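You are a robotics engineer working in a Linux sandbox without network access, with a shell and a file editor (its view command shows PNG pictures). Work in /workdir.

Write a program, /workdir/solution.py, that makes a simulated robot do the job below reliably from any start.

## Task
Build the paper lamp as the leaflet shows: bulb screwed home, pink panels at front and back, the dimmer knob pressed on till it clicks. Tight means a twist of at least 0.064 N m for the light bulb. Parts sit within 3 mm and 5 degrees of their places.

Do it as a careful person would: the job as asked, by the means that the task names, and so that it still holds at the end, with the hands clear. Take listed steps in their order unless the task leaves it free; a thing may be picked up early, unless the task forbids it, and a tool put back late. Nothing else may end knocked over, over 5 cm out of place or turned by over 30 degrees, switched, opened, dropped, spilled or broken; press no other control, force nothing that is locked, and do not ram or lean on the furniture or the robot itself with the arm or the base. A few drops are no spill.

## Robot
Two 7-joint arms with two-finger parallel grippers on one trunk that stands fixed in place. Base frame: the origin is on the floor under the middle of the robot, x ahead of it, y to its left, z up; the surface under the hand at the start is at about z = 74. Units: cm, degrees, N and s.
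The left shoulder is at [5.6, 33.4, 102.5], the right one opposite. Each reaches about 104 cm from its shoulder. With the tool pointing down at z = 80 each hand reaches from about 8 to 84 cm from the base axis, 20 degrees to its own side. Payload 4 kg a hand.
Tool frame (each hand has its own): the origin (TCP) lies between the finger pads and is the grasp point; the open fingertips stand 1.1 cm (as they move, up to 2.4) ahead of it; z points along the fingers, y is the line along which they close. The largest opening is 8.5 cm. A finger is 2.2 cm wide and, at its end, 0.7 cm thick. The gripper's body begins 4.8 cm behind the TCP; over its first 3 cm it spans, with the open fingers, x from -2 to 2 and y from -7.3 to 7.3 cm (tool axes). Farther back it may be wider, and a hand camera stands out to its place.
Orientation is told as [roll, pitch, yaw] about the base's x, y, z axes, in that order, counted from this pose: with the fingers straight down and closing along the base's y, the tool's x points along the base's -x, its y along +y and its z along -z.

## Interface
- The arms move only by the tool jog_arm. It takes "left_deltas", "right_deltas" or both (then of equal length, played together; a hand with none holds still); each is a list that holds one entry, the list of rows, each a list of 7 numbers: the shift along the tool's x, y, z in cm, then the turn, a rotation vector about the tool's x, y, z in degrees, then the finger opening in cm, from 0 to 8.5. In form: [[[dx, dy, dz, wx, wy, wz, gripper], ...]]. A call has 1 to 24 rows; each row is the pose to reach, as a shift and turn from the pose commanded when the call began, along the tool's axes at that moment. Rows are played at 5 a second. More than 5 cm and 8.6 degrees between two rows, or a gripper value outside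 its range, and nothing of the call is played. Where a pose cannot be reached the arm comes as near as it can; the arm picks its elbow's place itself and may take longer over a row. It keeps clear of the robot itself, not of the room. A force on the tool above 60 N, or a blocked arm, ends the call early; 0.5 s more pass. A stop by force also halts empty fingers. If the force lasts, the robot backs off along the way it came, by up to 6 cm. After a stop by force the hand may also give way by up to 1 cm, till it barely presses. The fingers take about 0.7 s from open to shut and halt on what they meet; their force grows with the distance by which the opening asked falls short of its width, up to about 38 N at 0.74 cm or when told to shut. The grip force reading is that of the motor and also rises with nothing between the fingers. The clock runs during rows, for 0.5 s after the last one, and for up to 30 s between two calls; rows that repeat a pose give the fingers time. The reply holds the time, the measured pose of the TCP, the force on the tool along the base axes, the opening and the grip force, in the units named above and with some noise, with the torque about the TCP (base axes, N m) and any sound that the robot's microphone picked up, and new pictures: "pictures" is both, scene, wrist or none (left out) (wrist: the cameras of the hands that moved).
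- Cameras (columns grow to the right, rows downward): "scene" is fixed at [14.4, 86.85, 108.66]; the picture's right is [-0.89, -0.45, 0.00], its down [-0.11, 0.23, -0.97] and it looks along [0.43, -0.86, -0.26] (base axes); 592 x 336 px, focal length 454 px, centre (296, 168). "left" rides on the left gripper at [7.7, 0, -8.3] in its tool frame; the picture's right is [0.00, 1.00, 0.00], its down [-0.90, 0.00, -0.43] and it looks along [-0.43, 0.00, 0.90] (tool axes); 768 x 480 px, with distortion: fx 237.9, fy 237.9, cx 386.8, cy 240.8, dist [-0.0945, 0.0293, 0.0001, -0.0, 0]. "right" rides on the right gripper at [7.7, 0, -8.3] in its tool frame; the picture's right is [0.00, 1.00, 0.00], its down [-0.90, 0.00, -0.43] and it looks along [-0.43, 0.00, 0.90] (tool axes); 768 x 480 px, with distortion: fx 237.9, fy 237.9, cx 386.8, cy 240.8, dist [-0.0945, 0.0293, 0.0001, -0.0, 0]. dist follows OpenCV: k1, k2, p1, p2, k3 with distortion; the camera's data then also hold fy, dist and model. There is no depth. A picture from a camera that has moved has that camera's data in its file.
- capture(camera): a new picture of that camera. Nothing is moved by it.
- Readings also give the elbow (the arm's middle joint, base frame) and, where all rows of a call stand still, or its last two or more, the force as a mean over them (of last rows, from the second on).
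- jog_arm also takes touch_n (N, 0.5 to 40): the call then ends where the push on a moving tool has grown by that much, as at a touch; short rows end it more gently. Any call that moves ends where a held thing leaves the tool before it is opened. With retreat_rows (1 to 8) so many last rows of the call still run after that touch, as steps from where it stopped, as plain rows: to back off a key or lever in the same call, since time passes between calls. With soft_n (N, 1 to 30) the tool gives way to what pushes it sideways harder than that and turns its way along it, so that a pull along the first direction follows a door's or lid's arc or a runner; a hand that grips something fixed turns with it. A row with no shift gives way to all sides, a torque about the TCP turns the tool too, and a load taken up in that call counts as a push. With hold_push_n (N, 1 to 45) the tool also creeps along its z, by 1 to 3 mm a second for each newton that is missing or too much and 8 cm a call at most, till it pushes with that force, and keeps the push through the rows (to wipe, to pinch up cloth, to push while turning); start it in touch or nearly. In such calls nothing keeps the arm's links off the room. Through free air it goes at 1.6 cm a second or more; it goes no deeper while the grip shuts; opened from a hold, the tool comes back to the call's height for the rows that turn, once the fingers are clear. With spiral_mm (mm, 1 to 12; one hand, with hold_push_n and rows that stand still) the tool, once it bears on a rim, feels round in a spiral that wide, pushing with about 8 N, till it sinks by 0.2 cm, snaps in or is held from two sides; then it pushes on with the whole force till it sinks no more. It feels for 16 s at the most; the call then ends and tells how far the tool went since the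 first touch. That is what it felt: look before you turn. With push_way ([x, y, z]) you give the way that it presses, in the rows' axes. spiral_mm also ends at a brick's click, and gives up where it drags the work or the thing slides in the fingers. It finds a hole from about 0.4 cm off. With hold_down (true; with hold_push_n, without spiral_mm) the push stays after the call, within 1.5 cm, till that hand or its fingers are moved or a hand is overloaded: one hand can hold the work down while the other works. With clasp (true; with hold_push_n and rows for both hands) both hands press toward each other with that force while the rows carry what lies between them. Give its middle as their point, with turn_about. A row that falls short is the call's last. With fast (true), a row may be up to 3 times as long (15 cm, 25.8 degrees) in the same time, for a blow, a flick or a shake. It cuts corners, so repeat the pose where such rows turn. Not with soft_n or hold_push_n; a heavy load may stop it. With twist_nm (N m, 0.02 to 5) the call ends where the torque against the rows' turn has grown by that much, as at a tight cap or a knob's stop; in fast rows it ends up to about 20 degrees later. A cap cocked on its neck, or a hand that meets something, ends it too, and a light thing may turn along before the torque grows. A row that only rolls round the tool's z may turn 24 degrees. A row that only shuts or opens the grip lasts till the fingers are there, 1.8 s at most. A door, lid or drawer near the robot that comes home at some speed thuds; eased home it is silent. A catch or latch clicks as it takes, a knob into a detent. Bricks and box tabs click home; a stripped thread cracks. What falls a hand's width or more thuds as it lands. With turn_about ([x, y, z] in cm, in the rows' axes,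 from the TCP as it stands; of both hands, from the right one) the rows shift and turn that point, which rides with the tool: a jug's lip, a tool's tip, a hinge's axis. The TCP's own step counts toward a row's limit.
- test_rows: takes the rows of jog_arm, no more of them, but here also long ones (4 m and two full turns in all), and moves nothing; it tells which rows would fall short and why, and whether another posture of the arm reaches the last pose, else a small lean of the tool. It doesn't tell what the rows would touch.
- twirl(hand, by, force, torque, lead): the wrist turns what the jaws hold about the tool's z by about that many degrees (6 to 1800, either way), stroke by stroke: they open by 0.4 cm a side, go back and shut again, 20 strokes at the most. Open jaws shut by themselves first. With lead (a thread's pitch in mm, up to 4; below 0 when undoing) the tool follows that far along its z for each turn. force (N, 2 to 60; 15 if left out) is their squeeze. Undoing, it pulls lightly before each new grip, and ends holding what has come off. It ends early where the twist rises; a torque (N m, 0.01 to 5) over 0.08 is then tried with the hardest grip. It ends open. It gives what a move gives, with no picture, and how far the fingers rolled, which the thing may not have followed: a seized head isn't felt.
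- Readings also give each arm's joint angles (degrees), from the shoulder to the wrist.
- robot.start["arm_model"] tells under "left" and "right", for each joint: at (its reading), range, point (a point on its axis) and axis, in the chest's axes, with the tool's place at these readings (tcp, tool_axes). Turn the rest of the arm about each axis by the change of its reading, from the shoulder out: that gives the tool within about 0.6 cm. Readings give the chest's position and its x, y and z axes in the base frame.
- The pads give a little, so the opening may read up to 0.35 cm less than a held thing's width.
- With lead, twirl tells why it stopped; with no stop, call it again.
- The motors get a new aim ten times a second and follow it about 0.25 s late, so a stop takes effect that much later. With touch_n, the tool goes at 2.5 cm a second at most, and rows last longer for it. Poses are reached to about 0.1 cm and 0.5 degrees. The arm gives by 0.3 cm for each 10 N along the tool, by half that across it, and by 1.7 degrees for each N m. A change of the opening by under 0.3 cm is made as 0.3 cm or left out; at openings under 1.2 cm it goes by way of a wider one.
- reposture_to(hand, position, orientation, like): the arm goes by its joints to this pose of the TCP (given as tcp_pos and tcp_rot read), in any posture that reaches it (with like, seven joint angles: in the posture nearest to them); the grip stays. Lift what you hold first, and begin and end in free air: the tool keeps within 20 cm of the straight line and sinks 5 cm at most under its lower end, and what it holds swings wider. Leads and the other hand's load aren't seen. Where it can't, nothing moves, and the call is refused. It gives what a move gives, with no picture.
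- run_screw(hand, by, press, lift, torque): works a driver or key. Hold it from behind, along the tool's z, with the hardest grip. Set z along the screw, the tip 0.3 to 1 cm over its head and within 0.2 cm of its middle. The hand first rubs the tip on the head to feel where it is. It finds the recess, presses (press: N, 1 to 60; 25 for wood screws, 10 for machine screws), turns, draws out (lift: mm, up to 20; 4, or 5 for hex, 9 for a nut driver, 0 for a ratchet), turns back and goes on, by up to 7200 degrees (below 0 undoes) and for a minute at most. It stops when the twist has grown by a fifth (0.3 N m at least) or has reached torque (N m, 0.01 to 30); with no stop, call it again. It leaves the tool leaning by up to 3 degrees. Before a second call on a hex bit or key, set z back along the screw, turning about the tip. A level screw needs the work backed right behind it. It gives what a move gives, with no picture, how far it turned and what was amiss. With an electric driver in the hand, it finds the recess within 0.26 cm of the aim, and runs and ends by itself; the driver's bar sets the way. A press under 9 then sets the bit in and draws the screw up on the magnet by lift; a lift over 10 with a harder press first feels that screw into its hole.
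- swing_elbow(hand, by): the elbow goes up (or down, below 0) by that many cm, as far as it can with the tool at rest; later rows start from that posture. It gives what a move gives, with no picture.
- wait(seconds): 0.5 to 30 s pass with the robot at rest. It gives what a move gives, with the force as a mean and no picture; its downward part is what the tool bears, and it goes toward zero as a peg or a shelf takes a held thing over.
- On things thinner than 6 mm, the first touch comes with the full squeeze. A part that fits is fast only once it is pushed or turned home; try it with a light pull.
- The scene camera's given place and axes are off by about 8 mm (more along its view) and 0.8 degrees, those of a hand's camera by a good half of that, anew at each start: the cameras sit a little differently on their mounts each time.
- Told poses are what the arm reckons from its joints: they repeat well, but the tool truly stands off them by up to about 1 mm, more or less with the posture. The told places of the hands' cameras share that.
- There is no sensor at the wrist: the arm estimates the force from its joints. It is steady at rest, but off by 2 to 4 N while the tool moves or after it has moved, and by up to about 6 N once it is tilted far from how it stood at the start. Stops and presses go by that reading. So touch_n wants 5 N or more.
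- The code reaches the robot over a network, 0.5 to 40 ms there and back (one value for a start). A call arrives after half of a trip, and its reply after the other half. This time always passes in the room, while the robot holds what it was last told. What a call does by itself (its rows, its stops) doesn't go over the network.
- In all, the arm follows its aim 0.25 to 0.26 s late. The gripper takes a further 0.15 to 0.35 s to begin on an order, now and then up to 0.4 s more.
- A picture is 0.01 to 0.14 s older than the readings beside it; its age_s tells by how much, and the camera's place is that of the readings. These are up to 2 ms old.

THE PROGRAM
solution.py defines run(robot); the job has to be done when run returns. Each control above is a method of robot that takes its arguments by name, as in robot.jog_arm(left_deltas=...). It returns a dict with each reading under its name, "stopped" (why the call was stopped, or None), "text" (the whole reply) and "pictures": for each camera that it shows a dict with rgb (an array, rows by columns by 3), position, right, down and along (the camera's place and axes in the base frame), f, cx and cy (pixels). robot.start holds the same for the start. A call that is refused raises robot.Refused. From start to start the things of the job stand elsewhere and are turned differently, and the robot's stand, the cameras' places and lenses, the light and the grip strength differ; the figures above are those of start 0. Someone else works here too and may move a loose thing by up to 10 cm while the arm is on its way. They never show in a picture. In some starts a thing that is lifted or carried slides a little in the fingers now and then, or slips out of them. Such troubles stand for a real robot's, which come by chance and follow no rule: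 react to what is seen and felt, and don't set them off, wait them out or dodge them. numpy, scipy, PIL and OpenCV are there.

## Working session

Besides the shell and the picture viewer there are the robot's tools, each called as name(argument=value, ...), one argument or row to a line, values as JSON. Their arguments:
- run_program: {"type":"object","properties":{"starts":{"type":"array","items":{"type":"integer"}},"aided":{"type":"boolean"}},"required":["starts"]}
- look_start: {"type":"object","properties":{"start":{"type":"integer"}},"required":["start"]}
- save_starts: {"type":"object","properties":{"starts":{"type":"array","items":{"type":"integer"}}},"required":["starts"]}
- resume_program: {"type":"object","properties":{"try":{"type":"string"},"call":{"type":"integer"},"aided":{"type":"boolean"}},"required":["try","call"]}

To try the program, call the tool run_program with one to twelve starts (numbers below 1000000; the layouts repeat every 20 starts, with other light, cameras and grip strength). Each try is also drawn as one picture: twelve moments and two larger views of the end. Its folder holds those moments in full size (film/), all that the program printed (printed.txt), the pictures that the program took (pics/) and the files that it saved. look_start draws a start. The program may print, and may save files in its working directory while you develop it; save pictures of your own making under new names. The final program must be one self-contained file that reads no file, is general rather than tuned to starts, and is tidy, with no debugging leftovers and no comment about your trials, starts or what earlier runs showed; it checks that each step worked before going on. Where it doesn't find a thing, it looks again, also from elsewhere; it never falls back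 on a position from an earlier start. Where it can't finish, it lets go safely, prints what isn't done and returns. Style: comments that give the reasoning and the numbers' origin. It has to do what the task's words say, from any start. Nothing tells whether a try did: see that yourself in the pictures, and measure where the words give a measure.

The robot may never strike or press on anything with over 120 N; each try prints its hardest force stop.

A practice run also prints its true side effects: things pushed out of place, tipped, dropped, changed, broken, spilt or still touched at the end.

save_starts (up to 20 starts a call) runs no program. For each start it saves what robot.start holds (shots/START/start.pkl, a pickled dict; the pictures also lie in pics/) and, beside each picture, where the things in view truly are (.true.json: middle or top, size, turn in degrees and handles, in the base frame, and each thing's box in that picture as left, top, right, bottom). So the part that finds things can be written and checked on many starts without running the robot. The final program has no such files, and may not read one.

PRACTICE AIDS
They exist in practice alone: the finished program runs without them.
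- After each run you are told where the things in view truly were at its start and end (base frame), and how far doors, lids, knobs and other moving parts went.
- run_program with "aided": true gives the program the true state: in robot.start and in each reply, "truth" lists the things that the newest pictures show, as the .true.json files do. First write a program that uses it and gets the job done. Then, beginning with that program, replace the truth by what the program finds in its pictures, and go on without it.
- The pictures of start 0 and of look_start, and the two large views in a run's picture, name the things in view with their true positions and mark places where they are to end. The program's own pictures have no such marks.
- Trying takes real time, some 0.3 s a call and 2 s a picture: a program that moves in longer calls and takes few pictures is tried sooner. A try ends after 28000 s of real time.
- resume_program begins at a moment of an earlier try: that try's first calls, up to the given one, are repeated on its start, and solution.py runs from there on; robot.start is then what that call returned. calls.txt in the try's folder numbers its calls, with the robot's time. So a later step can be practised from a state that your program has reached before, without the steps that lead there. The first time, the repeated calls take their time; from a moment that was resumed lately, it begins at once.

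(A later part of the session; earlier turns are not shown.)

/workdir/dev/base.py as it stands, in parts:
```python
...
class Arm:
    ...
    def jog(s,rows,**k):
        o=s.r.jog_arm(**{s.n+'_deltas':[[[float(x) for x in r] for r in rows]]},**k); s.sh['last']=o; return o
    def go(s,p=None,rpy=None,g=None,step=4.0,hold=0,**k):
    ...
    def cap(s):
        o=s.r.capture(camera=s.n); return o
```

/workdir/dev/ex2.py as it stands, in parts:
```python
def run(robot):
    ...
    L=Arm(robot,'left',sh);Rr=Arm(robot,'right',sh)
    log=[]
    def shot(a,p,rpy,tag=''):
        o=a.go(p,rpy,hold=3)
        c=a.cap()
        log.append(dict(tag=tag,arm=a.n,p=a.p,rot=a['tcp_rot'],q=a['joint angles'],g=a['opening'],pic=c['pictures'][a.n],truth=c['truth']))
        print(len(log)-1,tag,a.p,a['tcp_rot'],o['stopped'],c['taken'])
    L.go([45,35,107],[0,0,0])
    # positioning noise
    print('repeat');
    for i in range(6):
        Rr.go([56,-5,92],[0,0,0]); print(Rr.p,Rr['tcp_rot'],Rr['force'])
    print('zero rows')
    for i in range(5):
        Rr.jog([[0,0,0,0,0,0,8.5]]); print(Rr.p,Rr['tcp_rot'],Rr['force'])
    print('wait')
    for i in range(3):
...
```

View /workdir/tmp/a.png

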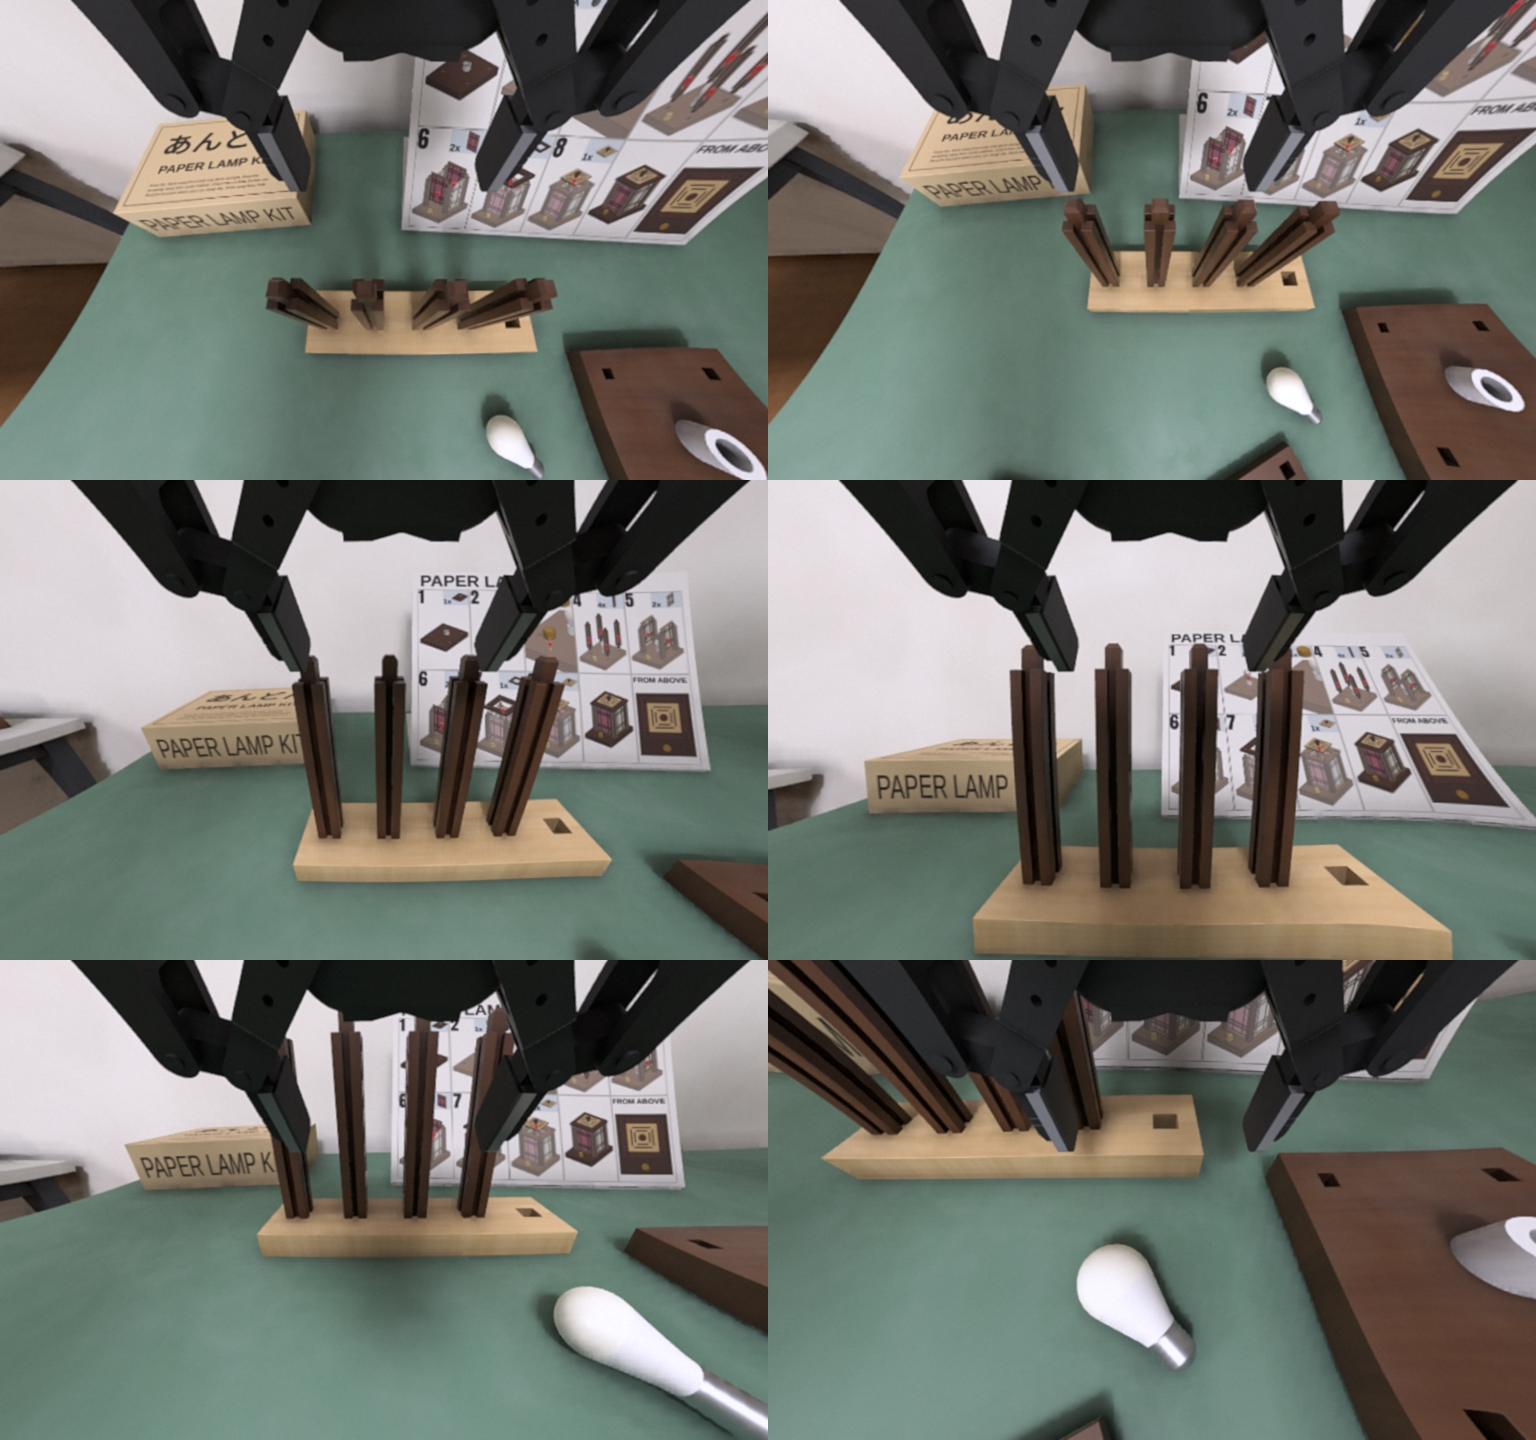

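View /workdir/tmp/b.png

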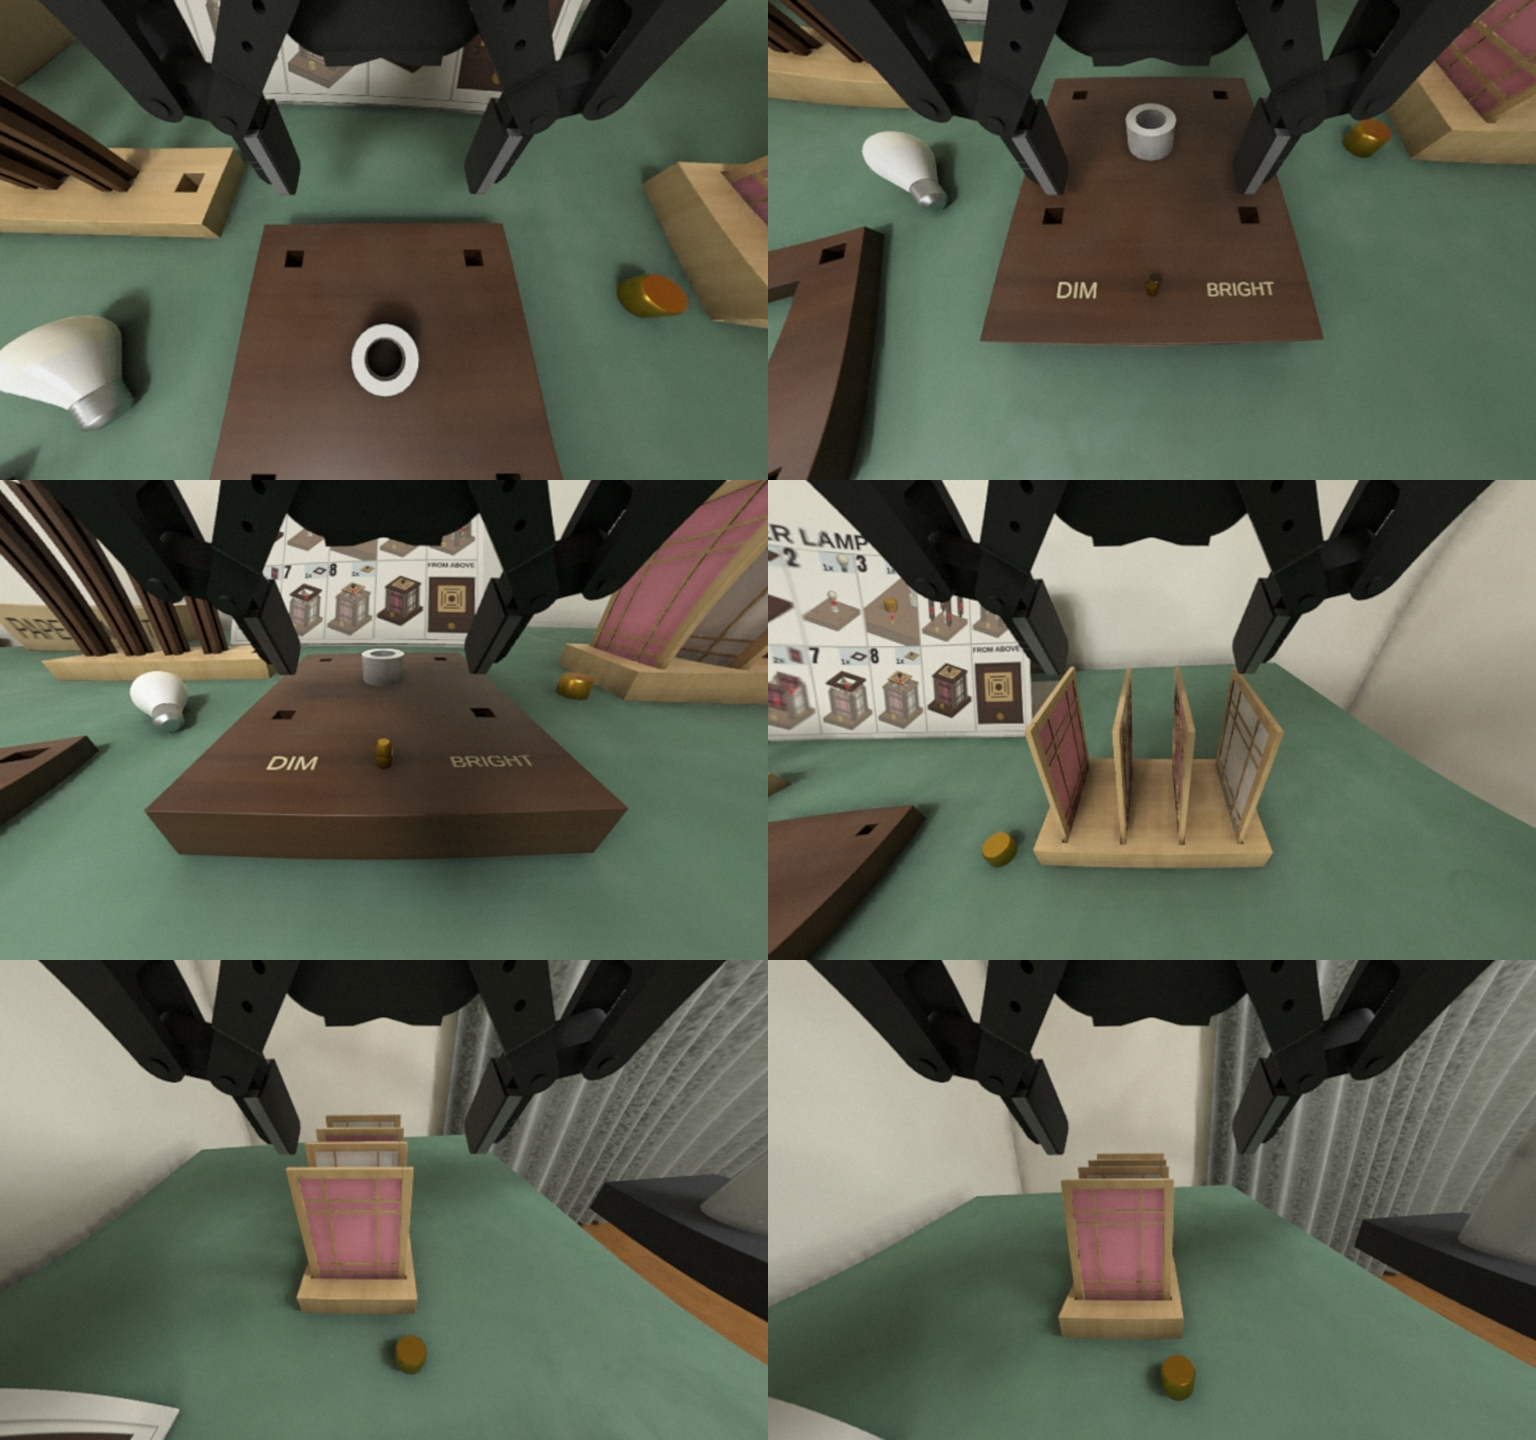

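```bash
cd /workdir; cat > dev/meas.py <<'EOF'
import numpy as np, cv2, pickle
from scipy.spatial.transform import Rotation as Rot
from scipy.optimize import least_squares
from scipy import ndimage as ndi
np.set_printoptions(precision=3,suppress=True,linewidth=200)
R0=np.diag([-1.,1.,-1.])
def rpy2R(rpy): return Rot.from_euler('xyz',rpy,degrees=True).as_matrix()@R0
def T(R=np.eye(3),p=(0,0,0)):
    M=np.eye(4);M[:3,:3]=R;M[:3,3]=p;return M
def ex(v): return T(Rot.from_rotvec(np.radians(v[3:6])).as_matrix(),v[:3])
def lg(M): return np.r_[M[:3,3],np.degrees(Rot.from_matrix(M[:3,:3]).as_rotvec())]
def ap(M,P): return np.asarray(P)@M[:3,:3].T+M[:3,3]
inv=np.linalg.inv
def camT(pic):
    R=np.c_[pic['right'],pic['down'],pic['along']];u,_,vt=np.linalg.svd(R);return T(u@vt,pic['position'])
def proj(pic,C,P,fs=1):
    Q=(np.asarray(P,float)-C[:3,3])@C[:3,:3];z=np.maximum(Q[...,2],1e-3);x=Q[...,0]/z;y=Q[...,1]/z
    k1,k2,p1,p2,k3=pic['dist'];r=x*x+y*y;s=1+r*(k1+r*(k2+r*k3))
    return np.stack([fs*pic['f']*(x*s+2*p1*x*y+p2*(r+2*x*x))+pic['cx'],fs*pic['f']*(y*s+p1*(r+2*y*y)+2*p2*x*y)+pic['cy']],-1)
def sample(img,uv):
    uv=uv.astype(np.float32);return cv2.remap(img,uv[...,0],uv[...,1],cv2.INTER_CUBIC,borderMode=cv2.BORDER_REPLICATE)
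def ortho(pic,C,O,U,V,w,h,res):
    a=np.arange(-w/2,w/2+1e-9,res);b=np.arange(-h/2,h/2+1e-9,res)
    P=np.array(O)+a[None,:,None]*np.array(U)+b[:,None,None]*np.array(V)
    return sample(pic['rgb'],proj(pic,C,P))
def grid(im,w,h,res,step=0.5,gain=1):
    im=np.clip((im/255.)**(1/gain)*255,0,255).astype(np.uint8)[...,::-1].copy();ov=im.copy()
    for k in np.arange(-int(w/2/step),int(w/2/step)+1):
        x=int(round((k*step+w/2)/res));cv2.line(ov,(x,0),(x,im.shape[0]),(0,255,255) if k==0 else (255,255,0),1)
    for k in np.arange(-int(h/2/step),int(h/2/step)+1):
        y=int(round((k*step+h/2)/res));cv2.line(ov,(0,y),(im.shape[1],y),(0,255,255) if k==0 else (255,255,0),1)
    return cv2.addWeighted(im,.7,ov,.3,0)
def edges(pic,C,P,Tn,rng):
    img=pic['rgb'].astype(np.float32)
    uv=proj(pic,C,P);t=proj(pic,C,P+0.01*Tn)-uv;t/=np.linalg.norm(t,axis=1)[:,None]+1e-9;n=np.c_[-t[:,1],t[:,0]]
    s=np.arange(-rng-2,rng+2.01,.25)
    pr=sum(sample(img,uv[:,None]+s[None,:,None]*n[:,None]+k*t[:,None]) for k in(-1,0,1))/3
    g=np.linalg.norm(ndi.gaussian_filter1d(pr,2.5,axis=1,order=1),axis=2)*4
    g[:,:8]=0;g[:,-8:]=0
    i=np.argmax(g*np.exp(-.5*(s/rng)**2),1);r=np.arange(len(i))
    for _ in range(4): i=np.clip(i+(g[r,i+1]>g[r,i])-(g[r,i-1]>g[r,i]).astype(int),8,len(s)-9)
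    a,b,c=g[r,i-1],g[r,i],g[r,i+1];d=s[i]+.25*.5*(a-c)/np.minimum(a-2*b+c,-1e-6)
    ok=(b>2.5)&(i>8)&(i<len(s)-9)&(uv[:,0]>8)&(uv[:,0]<760)&(uv[:,1]>8)&(uv[:,1]<472)
    return uv+d[:,None]*n,n,ok
def seg(a,b,n=8,m=.15):
    a=np.array(a,float);b=np.array(b,float);s=np.linspace(m,1-m,n)[:,None];return a+(b-a)*s,np.tile((b-a)/np.linalg.norm(b-a),(n,1))
def rect(cx,cy,z,w,h,n=8,m=.15):
    c=[(cx-w/2,cy-h/2,z),(cx+w/2,cy-h/2,z),(cx+w/2,cy+h/2,z),(cx-w/2,cy+h/2,z)];return [seg(c[i],c[(i+1)%4],n,m) for i in range(4)]
def circ(cx,cy,z,r,n=24):
    a=np.arange(n)*2*np.pi/n;return [(np.c_[cx+r*np.cos(a),cy+r*np.sin(a),a*0+z],np.c_[-np.sin(a),np.cos(a),a*0])]
def cat(L): return np.vstack([l[0] for l in L]),np.vstack([l[1] for l in L])
def gripmask(uv):
    x=np.abs(uv[:,0]-384);y=uv[:,1]
    return (y>400)|((y>275)&(x>75)&(x<130))|((x>100)&(y>275+(x-130)*.55))
EOF
cat > dev/m1.py <<'EOF'
from meas import *
log=pickle.load(open('../runs/003_start0/log.pkl','rb'))
for a in ['left','right']:
    X=np.array([lg(inv(T(rpy2R(l['rot']),l['p']))@camT(l['pic'])) for l in log if l['arm']==a]);print(a,X.mean(0),X.std(0))
ims=[]
for i in [1,9,10,12,19]:
    l=log[i];ims.append(grid(ortho(l['pic'],camT(l['pic']),[55.9,-5,76.4],[0,-1,0],[-1,0,0],17,21,.05),17,21,.05,1,1.3))
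cv2.imwrite('../tmp/a.png',np.hstack(ims))
EOF
cd dev; python3 m1.py
```

```text
left [  7.844   0.067  -8.315 -19.982 -19.992  88.358] [0.01  0.019 0.016 0.028 0.029 0.018]
right [  7.699  -0.156  -8.119 -19.994 -19.967  88.36 ] [0.015 0.014 0.015 0.033 0.033 0.029]
```

View /workdir/tmp/a.png

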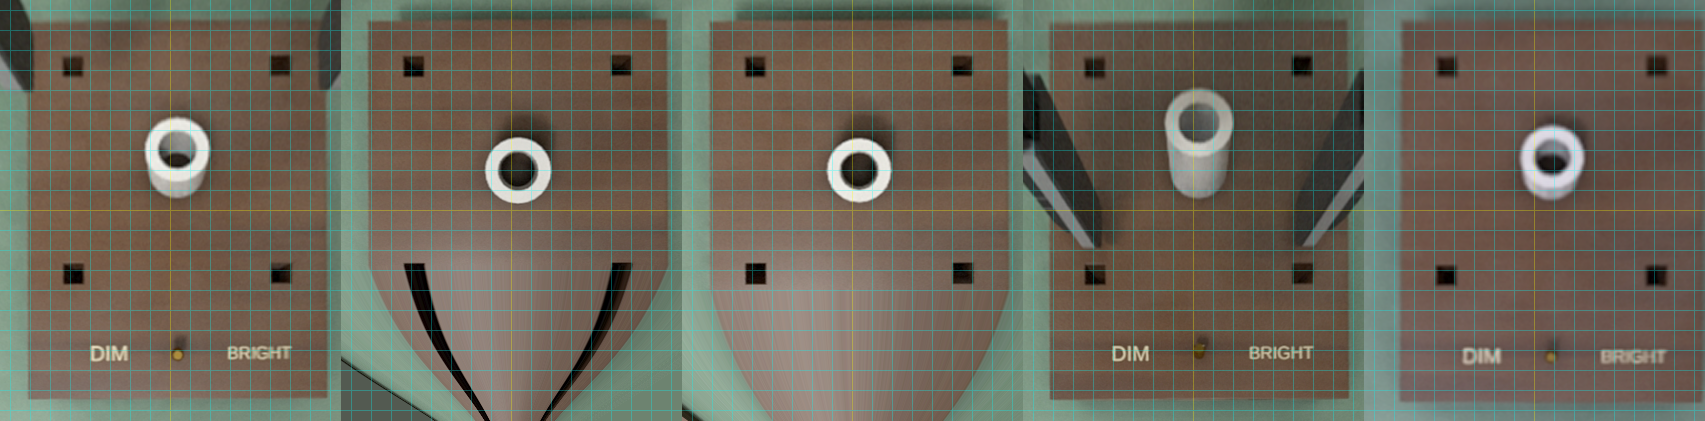

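```bash
cd /workdir/dev; cat > m2.py <<'EOF'
from meas import *
log=pickle.load(open('../runs/003_start0/log.pkl','rb'))
idx=[i for i,l in enumerate(log) if l['tag']=='plinth']
names='x y z yaw hs hw sx ro ri sh shx shh shr W L'.split()
s0=np.array([55.9,-5,76.4,0,5.2,1.0,2,1.5,.9,2,-7.2,1.0,.25,15,19])
def model(s):
    x,y,z,yaw,hs,hw,sx,ro,ri,sh,shx,shh,shr,W,L=s
    E=rect(0,0,0,L,W,12,.06)
    for a in(-1,1):
        for b in(-1,1):E+=rect(sx+a*hs,b*hs,0,hw,hw,2,.35)
    E+=circ(sx,0,sh,ro,16)+circ(sx,0,sh,ri,16)
    P,Tn=cat(E);M=ex([x,y,z,0,0,yaw]);return ap(M,P),Tn@M[:3,:3].T
def cam(v,i,k=None):
    d=v[15:21] if log[i]['arm']=='right' else v[21:27]
    return camT(log[i]['pic'])@ex(d)
v=np.r_[s0,np.zeros(12),1,1]
fs=lambda v,i: v[27] if log[i]['arm']=='right' else v[28]
for rng in[12,8,5,3,2,2]:
    P,Tn=model(v[:15]);obs=[]
    for i in idx:
        q,n,ok=edges(log[i]['pic'],cam(v,i),P,Tn,rng);ok&=~gripmask(q)
        if rng>6: ok[48:]=False
        obs.append((q,n,ok))
    def res(v):
        P,_=model(v[:15])
        return np.concatenate([((proj(log[i]['pic'],cam(v,i),P,fs(v,i))-q)*n).sum(1)[ok] for i,(q,n,ok) in zip(idx,obs)]+[(v[4:15]-s0[4:])*(100 if rng>6 else .1),(v[13:15]-s0[13:])*100,(v[27:]-1)*(1e4 if rng>2 else 1e-3)])
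    r=least_squares(res,v,loss='cauchy',f_scale=max(.4,rng/5));v=r.x
    print(rng,np.median(np.abs(r.fun)),len(r.fun))
print(dict(zip(names,v[:15].round(3))),v[15:21],v[21:27],v[27:])
P,_=model(v[:15])
for i,(q,n,ok) in zip(idx,obs):
    f=lambda d:((proj(log[i]['pic'],ex(np.r_[d[:3],0,0,0])@cam(v,i)@ex(np.r_[0,0,0,d[3:]]),P,fs(v,i))-q)*n).sum(1)[ok]
    r=least_squares(lambda d:np.r_[f(d),d[3:]*3],np.zeros(6),loss='cauchy',f_scale=.4);print(i,np.median(np.abs(f(np.zeros(6)))).round(2),np.median(np.abs(r.fun)).round(2),r.x)
pickle.dump({'right':v[15:21],'left':v[21:27]},open('cal0.pkl','wb'))
for a,d in(('right',v[15:21]),('left',v[21:27])):
    print(a,np.mean([lg(inv(T(rpy2R(l['rot']),l['p']))@camT(l['pic'])@ex(d)) for l in log if l['arm']==a],0))
EOF
python3 m2.py
```

```text
12 0.20609479065942363 721
8 0.20765453604499445 728
5 0.18502635721876853 1811
3 0.16500522476044976 1826
2 0.16323249958226585 1824
2 0.16206856174570722 1825
{'x': np.float64(55.912), 'y': np.float64(-5.048), 'z': np.float64(76.553), 'yaw': np.float64(-0.008), 'hs': np.float64(5.197), 'hw': np.float64(1.005), 'sx': np.float64(1.987), 'ro': np.float64(1.414), 'ri': np.float64(0.836), 'sh': np.float64(1.831), 'shx': np.float64(-7.2), 'shh': np.float64(1.0), 'shr': np.float64(0.25), 'W': np.float64(14.967), 'L': np.float64(18.971)} [ 0.192  0.004 -0.203 -0.15   0.191  0.289] [ 0.423 -0.125 -0.018 -0.334  0.793  0.147] [1.001 1.005]
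0 0.15 0.12 [-0.     0.031 -0.001 -0.049 -0.073  0.01 ]
1 0.25 0.1 [-0.021  0.064 -0.008 -0.005 -0.141 -0.03 ]
2 0.13 0.14 [-0.048 -0.025  0.006 -0.087 -0.057 -0.012]
3 0.13 0.11 [-0.025 -0.025  0.003 -0.07  -0.031 -0.023]
4 0.09 0.07 [ 0.013  0.014 -0.008 -0.014 -0.05  -0.012]
5 0.15 0.12 [-0.034 -0.002  0.02  -0.042  0.013 -0.033]
6 0.24 0.09 [ 0.005  0.041 -0.054 -0.052 -0.064 -0.   ]
7 0.2 0.12 [ 0.004 -0.025 -0.009 -0.025 -0.006  0.022]
8 0.15 0.11 [ 0.011  0.013 -0.018  0.022 -0.005  0.001]
9 0.21 0.18 [-0.004  0.016 -0.018 -0.029 -0.063 -0.009]
10 0.18 0.14 [-0.003  0.02   0.024 -0.014 -0.06  -0.035]
11 0.14 0.11 [-0.008  0.033  0.019  0.042 -0.113 -0.023]
12 0.22 0.17 [ 0.014 -0.004 -0.002  0.037 -0.042 -0.041]
13 0.3 0.18 [ 0.028 -0.028 -0.02  -0.044 -0.076  0.024]
19 0.15 0.11 [-0.016  0.046  0.029 -0.048 -0.073  0.016]
20 0.16 0.08 [ 0.041  0.022  0.003  0.077 -0.141  0.037]
21 0.15 0.11 [ 0.009 -0.019 -0.02   0.036  0.038 -0.07 ]
22 0.13 0.08 [ 0.007  0.011 -0.001 -0.017 -0.016 -0.008]
right [  7.782   0.036  -8.304 -20.32  -19.898  88.581]
left [  7.965   0.49   -8.278 -20.879 -19.613  88.282]
```

```bash
cd /workdir/dev; cat > m3.py <<'EOF'
from meas import *
log=pickle.load(open('../runs/003_start0/log.pkl','rb'));cal=pickle.load(open('cal0.pkl','rb'))
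C=lambda i:camT(log[i]['pic'])@ex(cal[log[i]['arm']])
def o(i,O,U,V,w,h,res,step=.5,gain=1.5): return grid(ortho(log[i]['pic'],C(i),O,U,V,w,h,res),w,h,res,step,gain)
def pad(ims):
    H=max(i.shape[0] for i in ims);return np.hstack([np.pad(i,((0,H-i.shape[0]),(0,5),(0,0))) for i in ims])
a=np.radians(-2);X=np.array([np.cos(a),np.sin(a),0]);Y=np.array([-np.sin(a),np.cos(a),0]);Z=np.array([0,0,1.])
p=np.array([69.9,25.3,0])
if __name__=='__main__':
    r1=pad([o(26,p-X+Z*90.5,-Y,-Z,4,4,.01,gain=2),o(26,p-X*.45+Z*90.5,-Y,-Z,4,4,.01,gain=2),o(25,p-X+Z*90.5,-Y,-Z,4,4,.01,gain=2),o(24,p+Z*90.4,-Y,-X,4,4,.01,gain=2)])
    r2=pad([o(23,p+Z*90.4,-Y,-X,4,4,.01,gain=2),o(23,p+Z*91.8,-Y,-X,4,4,.01,gain=2),o(27,p-X+Z*77,-Y,-Z,4,4,.01,gain=2),o(28,[69.34,9.6,76.2],-Y,-X,4,4,.01,gain=1)])
    cv2.imwrite('../tmp/a.png',np.vstack([r1,r2]))
    a=np.radians(23);U=np.array([np.sin(a),-np.cos(a),0]);V=np.array([-np.cos(a),-np.sin(a),0])
    f=o(31,[44.3,16.4,75.2],U,V,15,15,.025,1)
    a=np.radians(-13);U=np.array([np.sin(a),-np.cos(a),0]);V=np.array([-np.cos(a),-np.sin(a),0])
    l=o(33,[45.6,38.5,74.8],U,V,11,11,.025,1,1)
    l2=o(34,[45.6,38.5,76],U,-Z,11,8,.025,1,1)
    a=np.radians(-7);X=np.array([np.cos(a),np.sin(a),0])
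    pn=o(18,[64.8,-29.5,81.5],X,-Z,11,15,.025,1,1)
    cv2.imwrite('../tmp/b.png',pad([f,l,l2,pn]))
EOF
python3 m3.py
```

```text
(no output)
```

View /workdir/tmp/a.png

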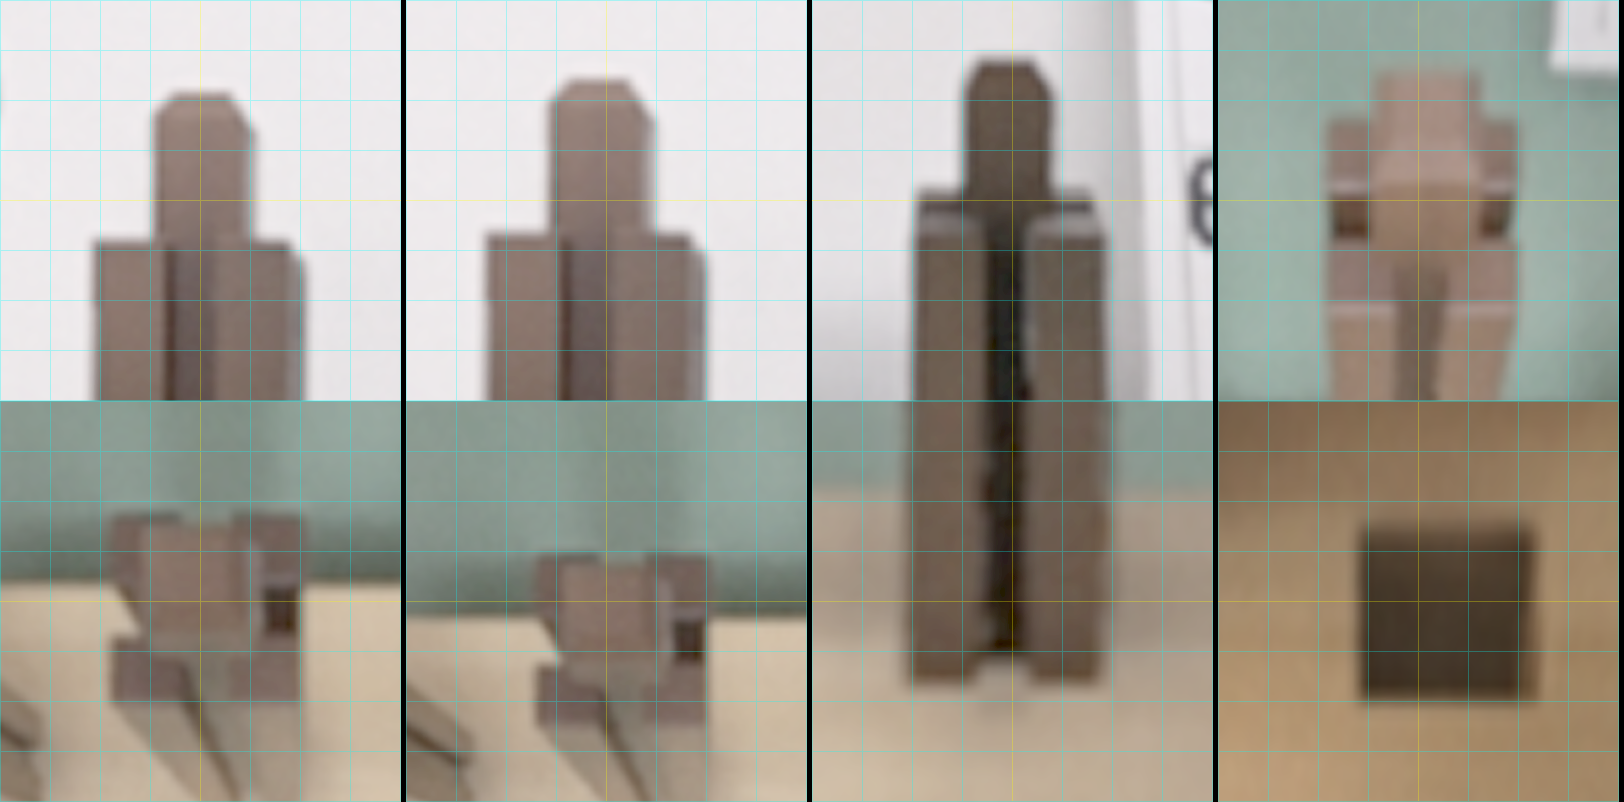

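View /workdir/tmp/b.png

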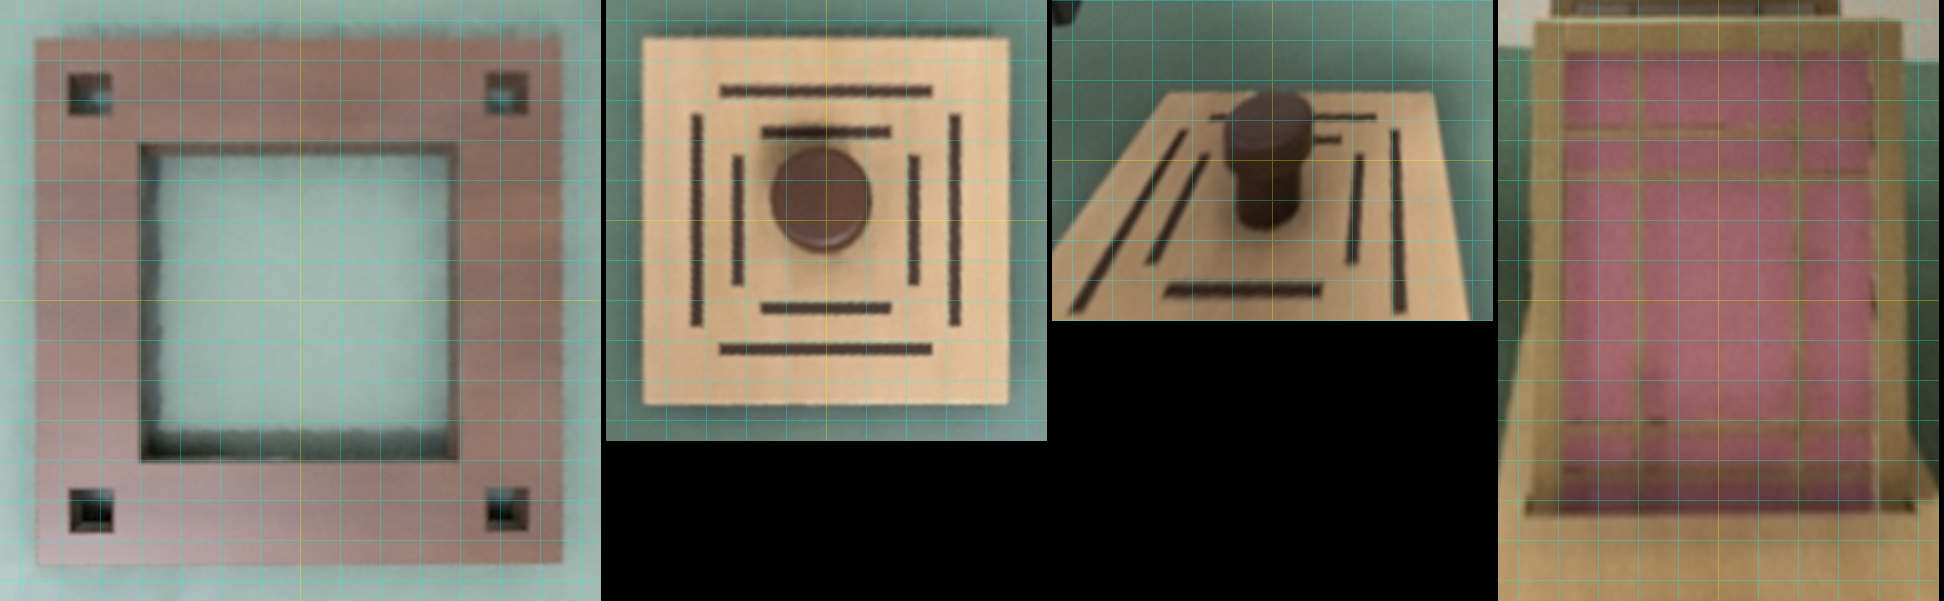

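```bash
cd /workdir/dev; cat > k1.py <<'EOF'
from meas import *
for s in range(20):
    d=pickle.load(open(f'../shots/{s}/start.pkl','rb'))
    pl=d['pictures']['left'];pr=d['pictures']['right']
    print(s,d['left_joint angles'],d['right_joint angles'],d['left_tcp_rot'],d['right_tcp_rot'],np.array(d['arm_model']['left']['point'][0]),pl['cx'],pr['cy'],pl['dist'][0])
for a in['left','right']:
    m=d['arm_model'][a];P=np.array(m['point']);A=np.array(m['axis'])
    def meet(i,j):
        M=np.zeros((3,3));b=np.zeros(3)
        for k in range(i,j): Q=np.eye(3)-np.outer(A[k],A[k]);M+=Q;b+=Q@P[k]
        return np.linalg.solve(M,b)
    S=meet(0,3);E=meet(2,5);W=meet(4,7);print(S,np.linalg.norm(E-S),np.linalg.norm(W-E),np.linalg.norm(W-m['tcp']))
EOF
python3 k1.py
```

```text
0 [-45.8, 39.5, -93.6, 86.9, 39.4, 94.6, 134.9] [15.4, 21.1, -22.8, 76.7, 8.1, 83.8, 142.3] [-0.2, 0.0, 0.1] [0.0, 0.0, 0.0] [  6.    33.   -12.84] 386.8 240.8 -0.0945
1 [-37.3, 38.8, -65.8, 83.2, 35.2, 80.5, 150.8] [8.3, 21.9, -31.6, 80.7, 11.4, 80.6, 140.0] [-0.1, 0.0, -0.2] [0.0, 0.0, -0.1] [  6.    33.   -12.84] 386.8 240.8 -0.0945
2 [-7.9, 20.4, -28.1, 83.8, 9.8, 78.3, 159.5] [16.5, 22.2, -22.8, 77.0, 8.5, 82.5, 141.2] [0.2, 0.0, -0.2] [0.0, 0.0, 0.0] [  6.    33.   -12.84] 386.8 240.8 -0.0945
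3 [1.8, 11.4, -23.9, 86.9, 4.6, 82.7, 154.1] [-2.5, 19.7, -40.9, 83.6, 12.9, 81.5, 141.4] [0.0, 0.0, 0.0] [0.0, 0.0, 0.0] [  6.    33.   -12.84] 386.8 240.8 -0.0945
4 [-8.8, 21.1, -26.0, 92.9, 9.7, 68.3, 160.6] [2.4, 32.9, -35.5, 75.4, 18.9, 77.6, 142.5] [0.0, 0.1, 0.0] [-0.2, 0.0, 0.0] [  6.    33.   -12.84] 386.8 240.8 -0.0945
5 [41.3, 30.1, 64.9, 90.7, -27.8, 77.1, -152.8] [-11.4, 17.3, -46.1, 88.1, 12.6, 80.0, 144.3] [0.0, 0.0, -0.2] [0.0, 0.0, -0.2] [  6.    33.   -12.84] 386.8 240.8 -0.0945
6 [-14.6, 26.9, -42.8, 87.2, 18.7, 73.2, 149.4] [-1.8, 20.8, -41.4, 83.8, 13.8, 80.5, 140.0] [0.0, 0.0, 0.1] [0.0, 0.0, 0.0] [  6.    33.   -12.84] 386.8 240.8 -0.0945
7 [-48.6, 39.8, -98.7, 84.4, 40.0, 99.9, 135.5] [10.9, 23.4, -30.0, 82.0, 11.8, 77.7, 138.7] [0.0, 0.0, -0.1] [0.0, 0.0, 0.0] [  6.    33.   -12.84] 386.8 240.8 -0.0945
8 [130.5, -36.4, 84.6, 85.1, 36.6, 97.1, 138.0] [32.8, 15.3, -11.8, 82.4, 3.0, 82.5, 135.3] [0.0, -0.1, 0.0] [0.1, 0.0, -0.1] [  6.    33.   -12.84] 386.8 240.8 -0.0945
9 [-8.5, 18.3, -24.5, 87.7, 7.7, 75.6, 163.2] [21.7, 22.1, -16.4, 72.9, 6.1, 85.9, 142.6] [0.0, 0.0, 0.0] [0.0, 0.0, -0.1] [  6.    33.   -12.84] 386.8 240.8 -0.0945
10 [35.6, 28.0, 67.6, 77.7, -25.7, 90.7, -151.0] [-1.4, 33.5, -40.4, 76.7, 21.4, 77.3, 141.2] [0.0, -0.1, -0.1] [0.2, 0.0, 0.0] [  6.    33.   -12.84] 386.8 240.8 -0.0945
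11 [2.2, 10.9, -23.0, 85.3, 4.3, 84.7, 154.8] [-1.2, 32.7, -40.2, 74.9, 20.7, 79.6, 142.0] [0.0, 0.0, -0.1] [0.1, 0.0, 0.0] [  6.    33.   -12.84] 386.8 240.8 -0.0945
12 [-38.3, 25.0, -67.7, 84.0, 23.1, 86.2, 151.0] [13.4, 36.2, -26.9, 68.5, 15.8, 78.8, 141.2] [0.0, 0.0, -0.1] [0.0, 0.0, 0.0] [  6.    33.   -12.84] 386.8 240.8 -0.0945
13 [-28.6, 19.5, -50.2, 82.8, 14.9, 84.6, 158.6] [9.4, 36.4, -32.4, 70.4, 19.1, 78.3, 139.4] [0.0, 0.0, 0.0] [0.0, -0.1, -0.1] [  6.    33.   -12.84] 386.8 240.8 -0.0945
14 [29.2, 25.5, 52.4, 87.9, -20.5, 76.6, -154.7] [35.9, 15.9, -8.2, 82.7, 2.3, 81.7, 135.7] [0.0, 0.0, 0.0] [0.0, 0.0, -0.1] [  6.    33.   -12.84] 386.8 240.8 -0.0945
15 [10.3, 17.5, 32.0, 80.3, -9.2, 84.8, -158.7] [35.9, 15.8, -8.3, 83.1, 2.3, 81.3, 135.8] [0.0, 0.0, 0.1] [0.0, 0.0, 0.0] [  6.    33.   -12.84] 386.8 240.8 -0.0945
16 [14.2, 27.8, 34.0, 82.0, -15.7, 74.9, -159.2] [6.9, 34.3, -33.1, 71.1, 18.2, 79.6, 141.5] [0.0, 0.0, 0.0] [0.0, 0.0, 0.0] [  6.    33.   -12.84] 386.8 240.8 -0.0945
17 [-37.3, 27.3, -85.1, 89.4, 27.1, 88.3, 131.7] [-8.7, 17.6, -45.5, 81.7, 12.5, 85.8, 143.6] [0.0, 0.1, 0.2] [0.0, 0.0, 0.0] [  6.    33.   -12.84] 386.8 240.8 -0.0945
18 [-56.3, 33.4, -91.7, 91.5, 33.4, 89.6, 144.1] [22.4, 23.0, -16.6, 73.2, 6.5, 84.7, 141.6] [0.0, -0.1, 0.0] [0.0, 0.0, -0.1] [  6.    33.   -12.84] 386.8 240.8 -0.0945
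19 [9.1, 23.6, 34.7, 84.3, -13.6, 76.3, -153.4] [11.3, 23.7, -29.8, 81.7, 11.8, 77.7, 138.5] [0.0, -0.1, 0.0] [0.0, 0.0, 0.0] [  6.    33.   -12.84] 386.8 240.8 -0.0945
[ 6.095 33.58  -0.   ] 42.077800887549515 31.4453018773928 30.948114512884032
[  6.118 -33.577   0.001] 42.076433065304975 31.440717642589107 30.951530477800112
```

```bash
cd /workdir; cat > dev/ex3.py <<'EOF'
def run(robot):
    np.set_printoptions(precision=2,suppress=True,linewidth=200)
    sh={'last':robot.start}
    L=Arm(robot,'left',sh);Rr=Arm(robot,'right',sh)
    log=[]
    def st(a,tag): print(tag,a.p,a['tcp_rot'],'q',a['joint angles'],'g',a['opening'],a['grip_force'],'F',a['force'],sh['last']['stopped'],[l for l in sh['last']['text'].split('\n') if not l.startswith(('left_','right_','chest','time_s','left j','right j'))])
    def shot(a,tag=''):
        c=a.cap()
        log.append(dict(tag=tag,arm=a.n,p=a.p,rot=a['tcp_rot'],q=a['joint angles'],g=a['opening'],pic=c['pictures'][a.n],truth=c['truth'],state={k:v for k,v in sh['last'].items() if k!='pictures'}))
        print('  shot',len(log)-1,tag)
    def grip(a,g): a.g=g; a.jog([[0]*6+[g]]*2); st(a,'grip')
    for a,p,like in((Rr,[45,-22,104],[-20,33,-55,88,-150,-78,-38]),(L,[45,25,104],[-37,39,-66,83,-145,-80,-30])):
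        try:
            sh['last']=robot.reposture_to(hand=a.n,position=p,orientation=[0,0,0],like=like); st(a,'repost')
        except robot.Refused as e: print('refused',e); a.go(p,[0,0,0])
    print(robot.test_rows(right_deltas=[[[0,0,0,0,0,-90,8.5],[0,0,0,0,0,90,8.5],[-60,0,0,0,0,90,8.5]]]))
    # panel
    Rr.go([64,-29.7,96],[0,-15,-7],g=2.5);st(Rr,'above');shot(Rr,'panel above')
    Rr.go([64.8,-29.75,87],[0,-15,-7]);st(Rr,'at');shot(Rr,'panel at')
    grip(Rr,0);shot(Rr,'panel gripped')
    Rr.go([64.8,-29.75,105]);st(Rr,'lifted');shot(Rr,'panel lifted')
    Rr.go([55,-12,108],[0,-15,0]);st(Rr,'show');shot(Rr,'panel show')
    L.go([55,-4,98],[-60,0,-90]) if 0 else None
    L.go([55,0,96],[0,-55,-90]);st(L,'look');shot(L,'panel side')
    Rr.go([55,-12,108],[0,-15,90]);st(Rr,'show');shot(L,'panel edge')
    L.go([55,-6,96],[0,-55,-90]) if 0 else None
    Rr.go([55,-10,108],[0,-15,90]);st(Rr,'show');shot(L,'panel edge')
    L.go([45,25,104],[0,0,0]);st(L,'back')
    Rr.go([64.8,-29.55,100],[0,-15,-7]);Rr.go([64.8,-29.55,91]);Rr.go([64.8,-29.55,87],touch_n=8);st(Rr,'put');grip(Rr,2.5);Rr.go([64,-29.7,100]);
    # post
    Rr.go([50,-15,100],[0,0,0],g=8.5)
    L.go([66,25.4,98],[0,-20,-2],g=3.8);st(L,'above');L.go([69.9,25.3,88]);shot(L,'post at');grip(L,0);shot(L,'post gripped')
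    L.go([69.9,25.3,93]);L.go([58,25,95]);L.go([55,8,106],[0,-20,0]);st(L,'post show');shot(L,'post lifted')
    Rr.go([55,0,96],[0,-55,90]);st(Rr,'look');shot(Rr,'post side')
    Rr.go([50,-15,100],[0,0,0])
    L.go([58,25,95],[0,-20,-2]);L.go([69.9,25.3,93]);L.go([69.9,25.3,88],touch_n=8);st(L,'put');grip(L,3.8);L.go([66,25.4,98])
    # lid
    L.go([45.6,38.5,90],[0,0,-13],g=5);L.go([45.6,38.5,77.2]);shot(L,'lid at');grip(L,0);L.go([45.6,38.5,100]);shot(L,'lid lifted')
    L.go([50,8,98],[0,0,0]);Rr.go([50,0,96],[0,-55,90]);st(Rr,'look');shot(Rr,'lid side')
    L.go([50,8,98],[-35,0,0]);shot(Rr,'lid under')
    L.go([45.6,38.5,100],[0,0,-13]);L.go([45.6,38.5,77.2]);grip(L,5);L.go([45.6,38.5,100]);
    # knob
    Rr.go([50,-15,100],[0,0,0]);Rr.go([57,-20,95],[0,0,90],g=4.5);Rr.go([57,-20,85],[0,0,90]) if 0 else None
    pickle.dump(log,open('log.pkl','wb'))
EOF
cat dev/base.py dev/ex3.py > solution.py
```

```text
(no output)
```

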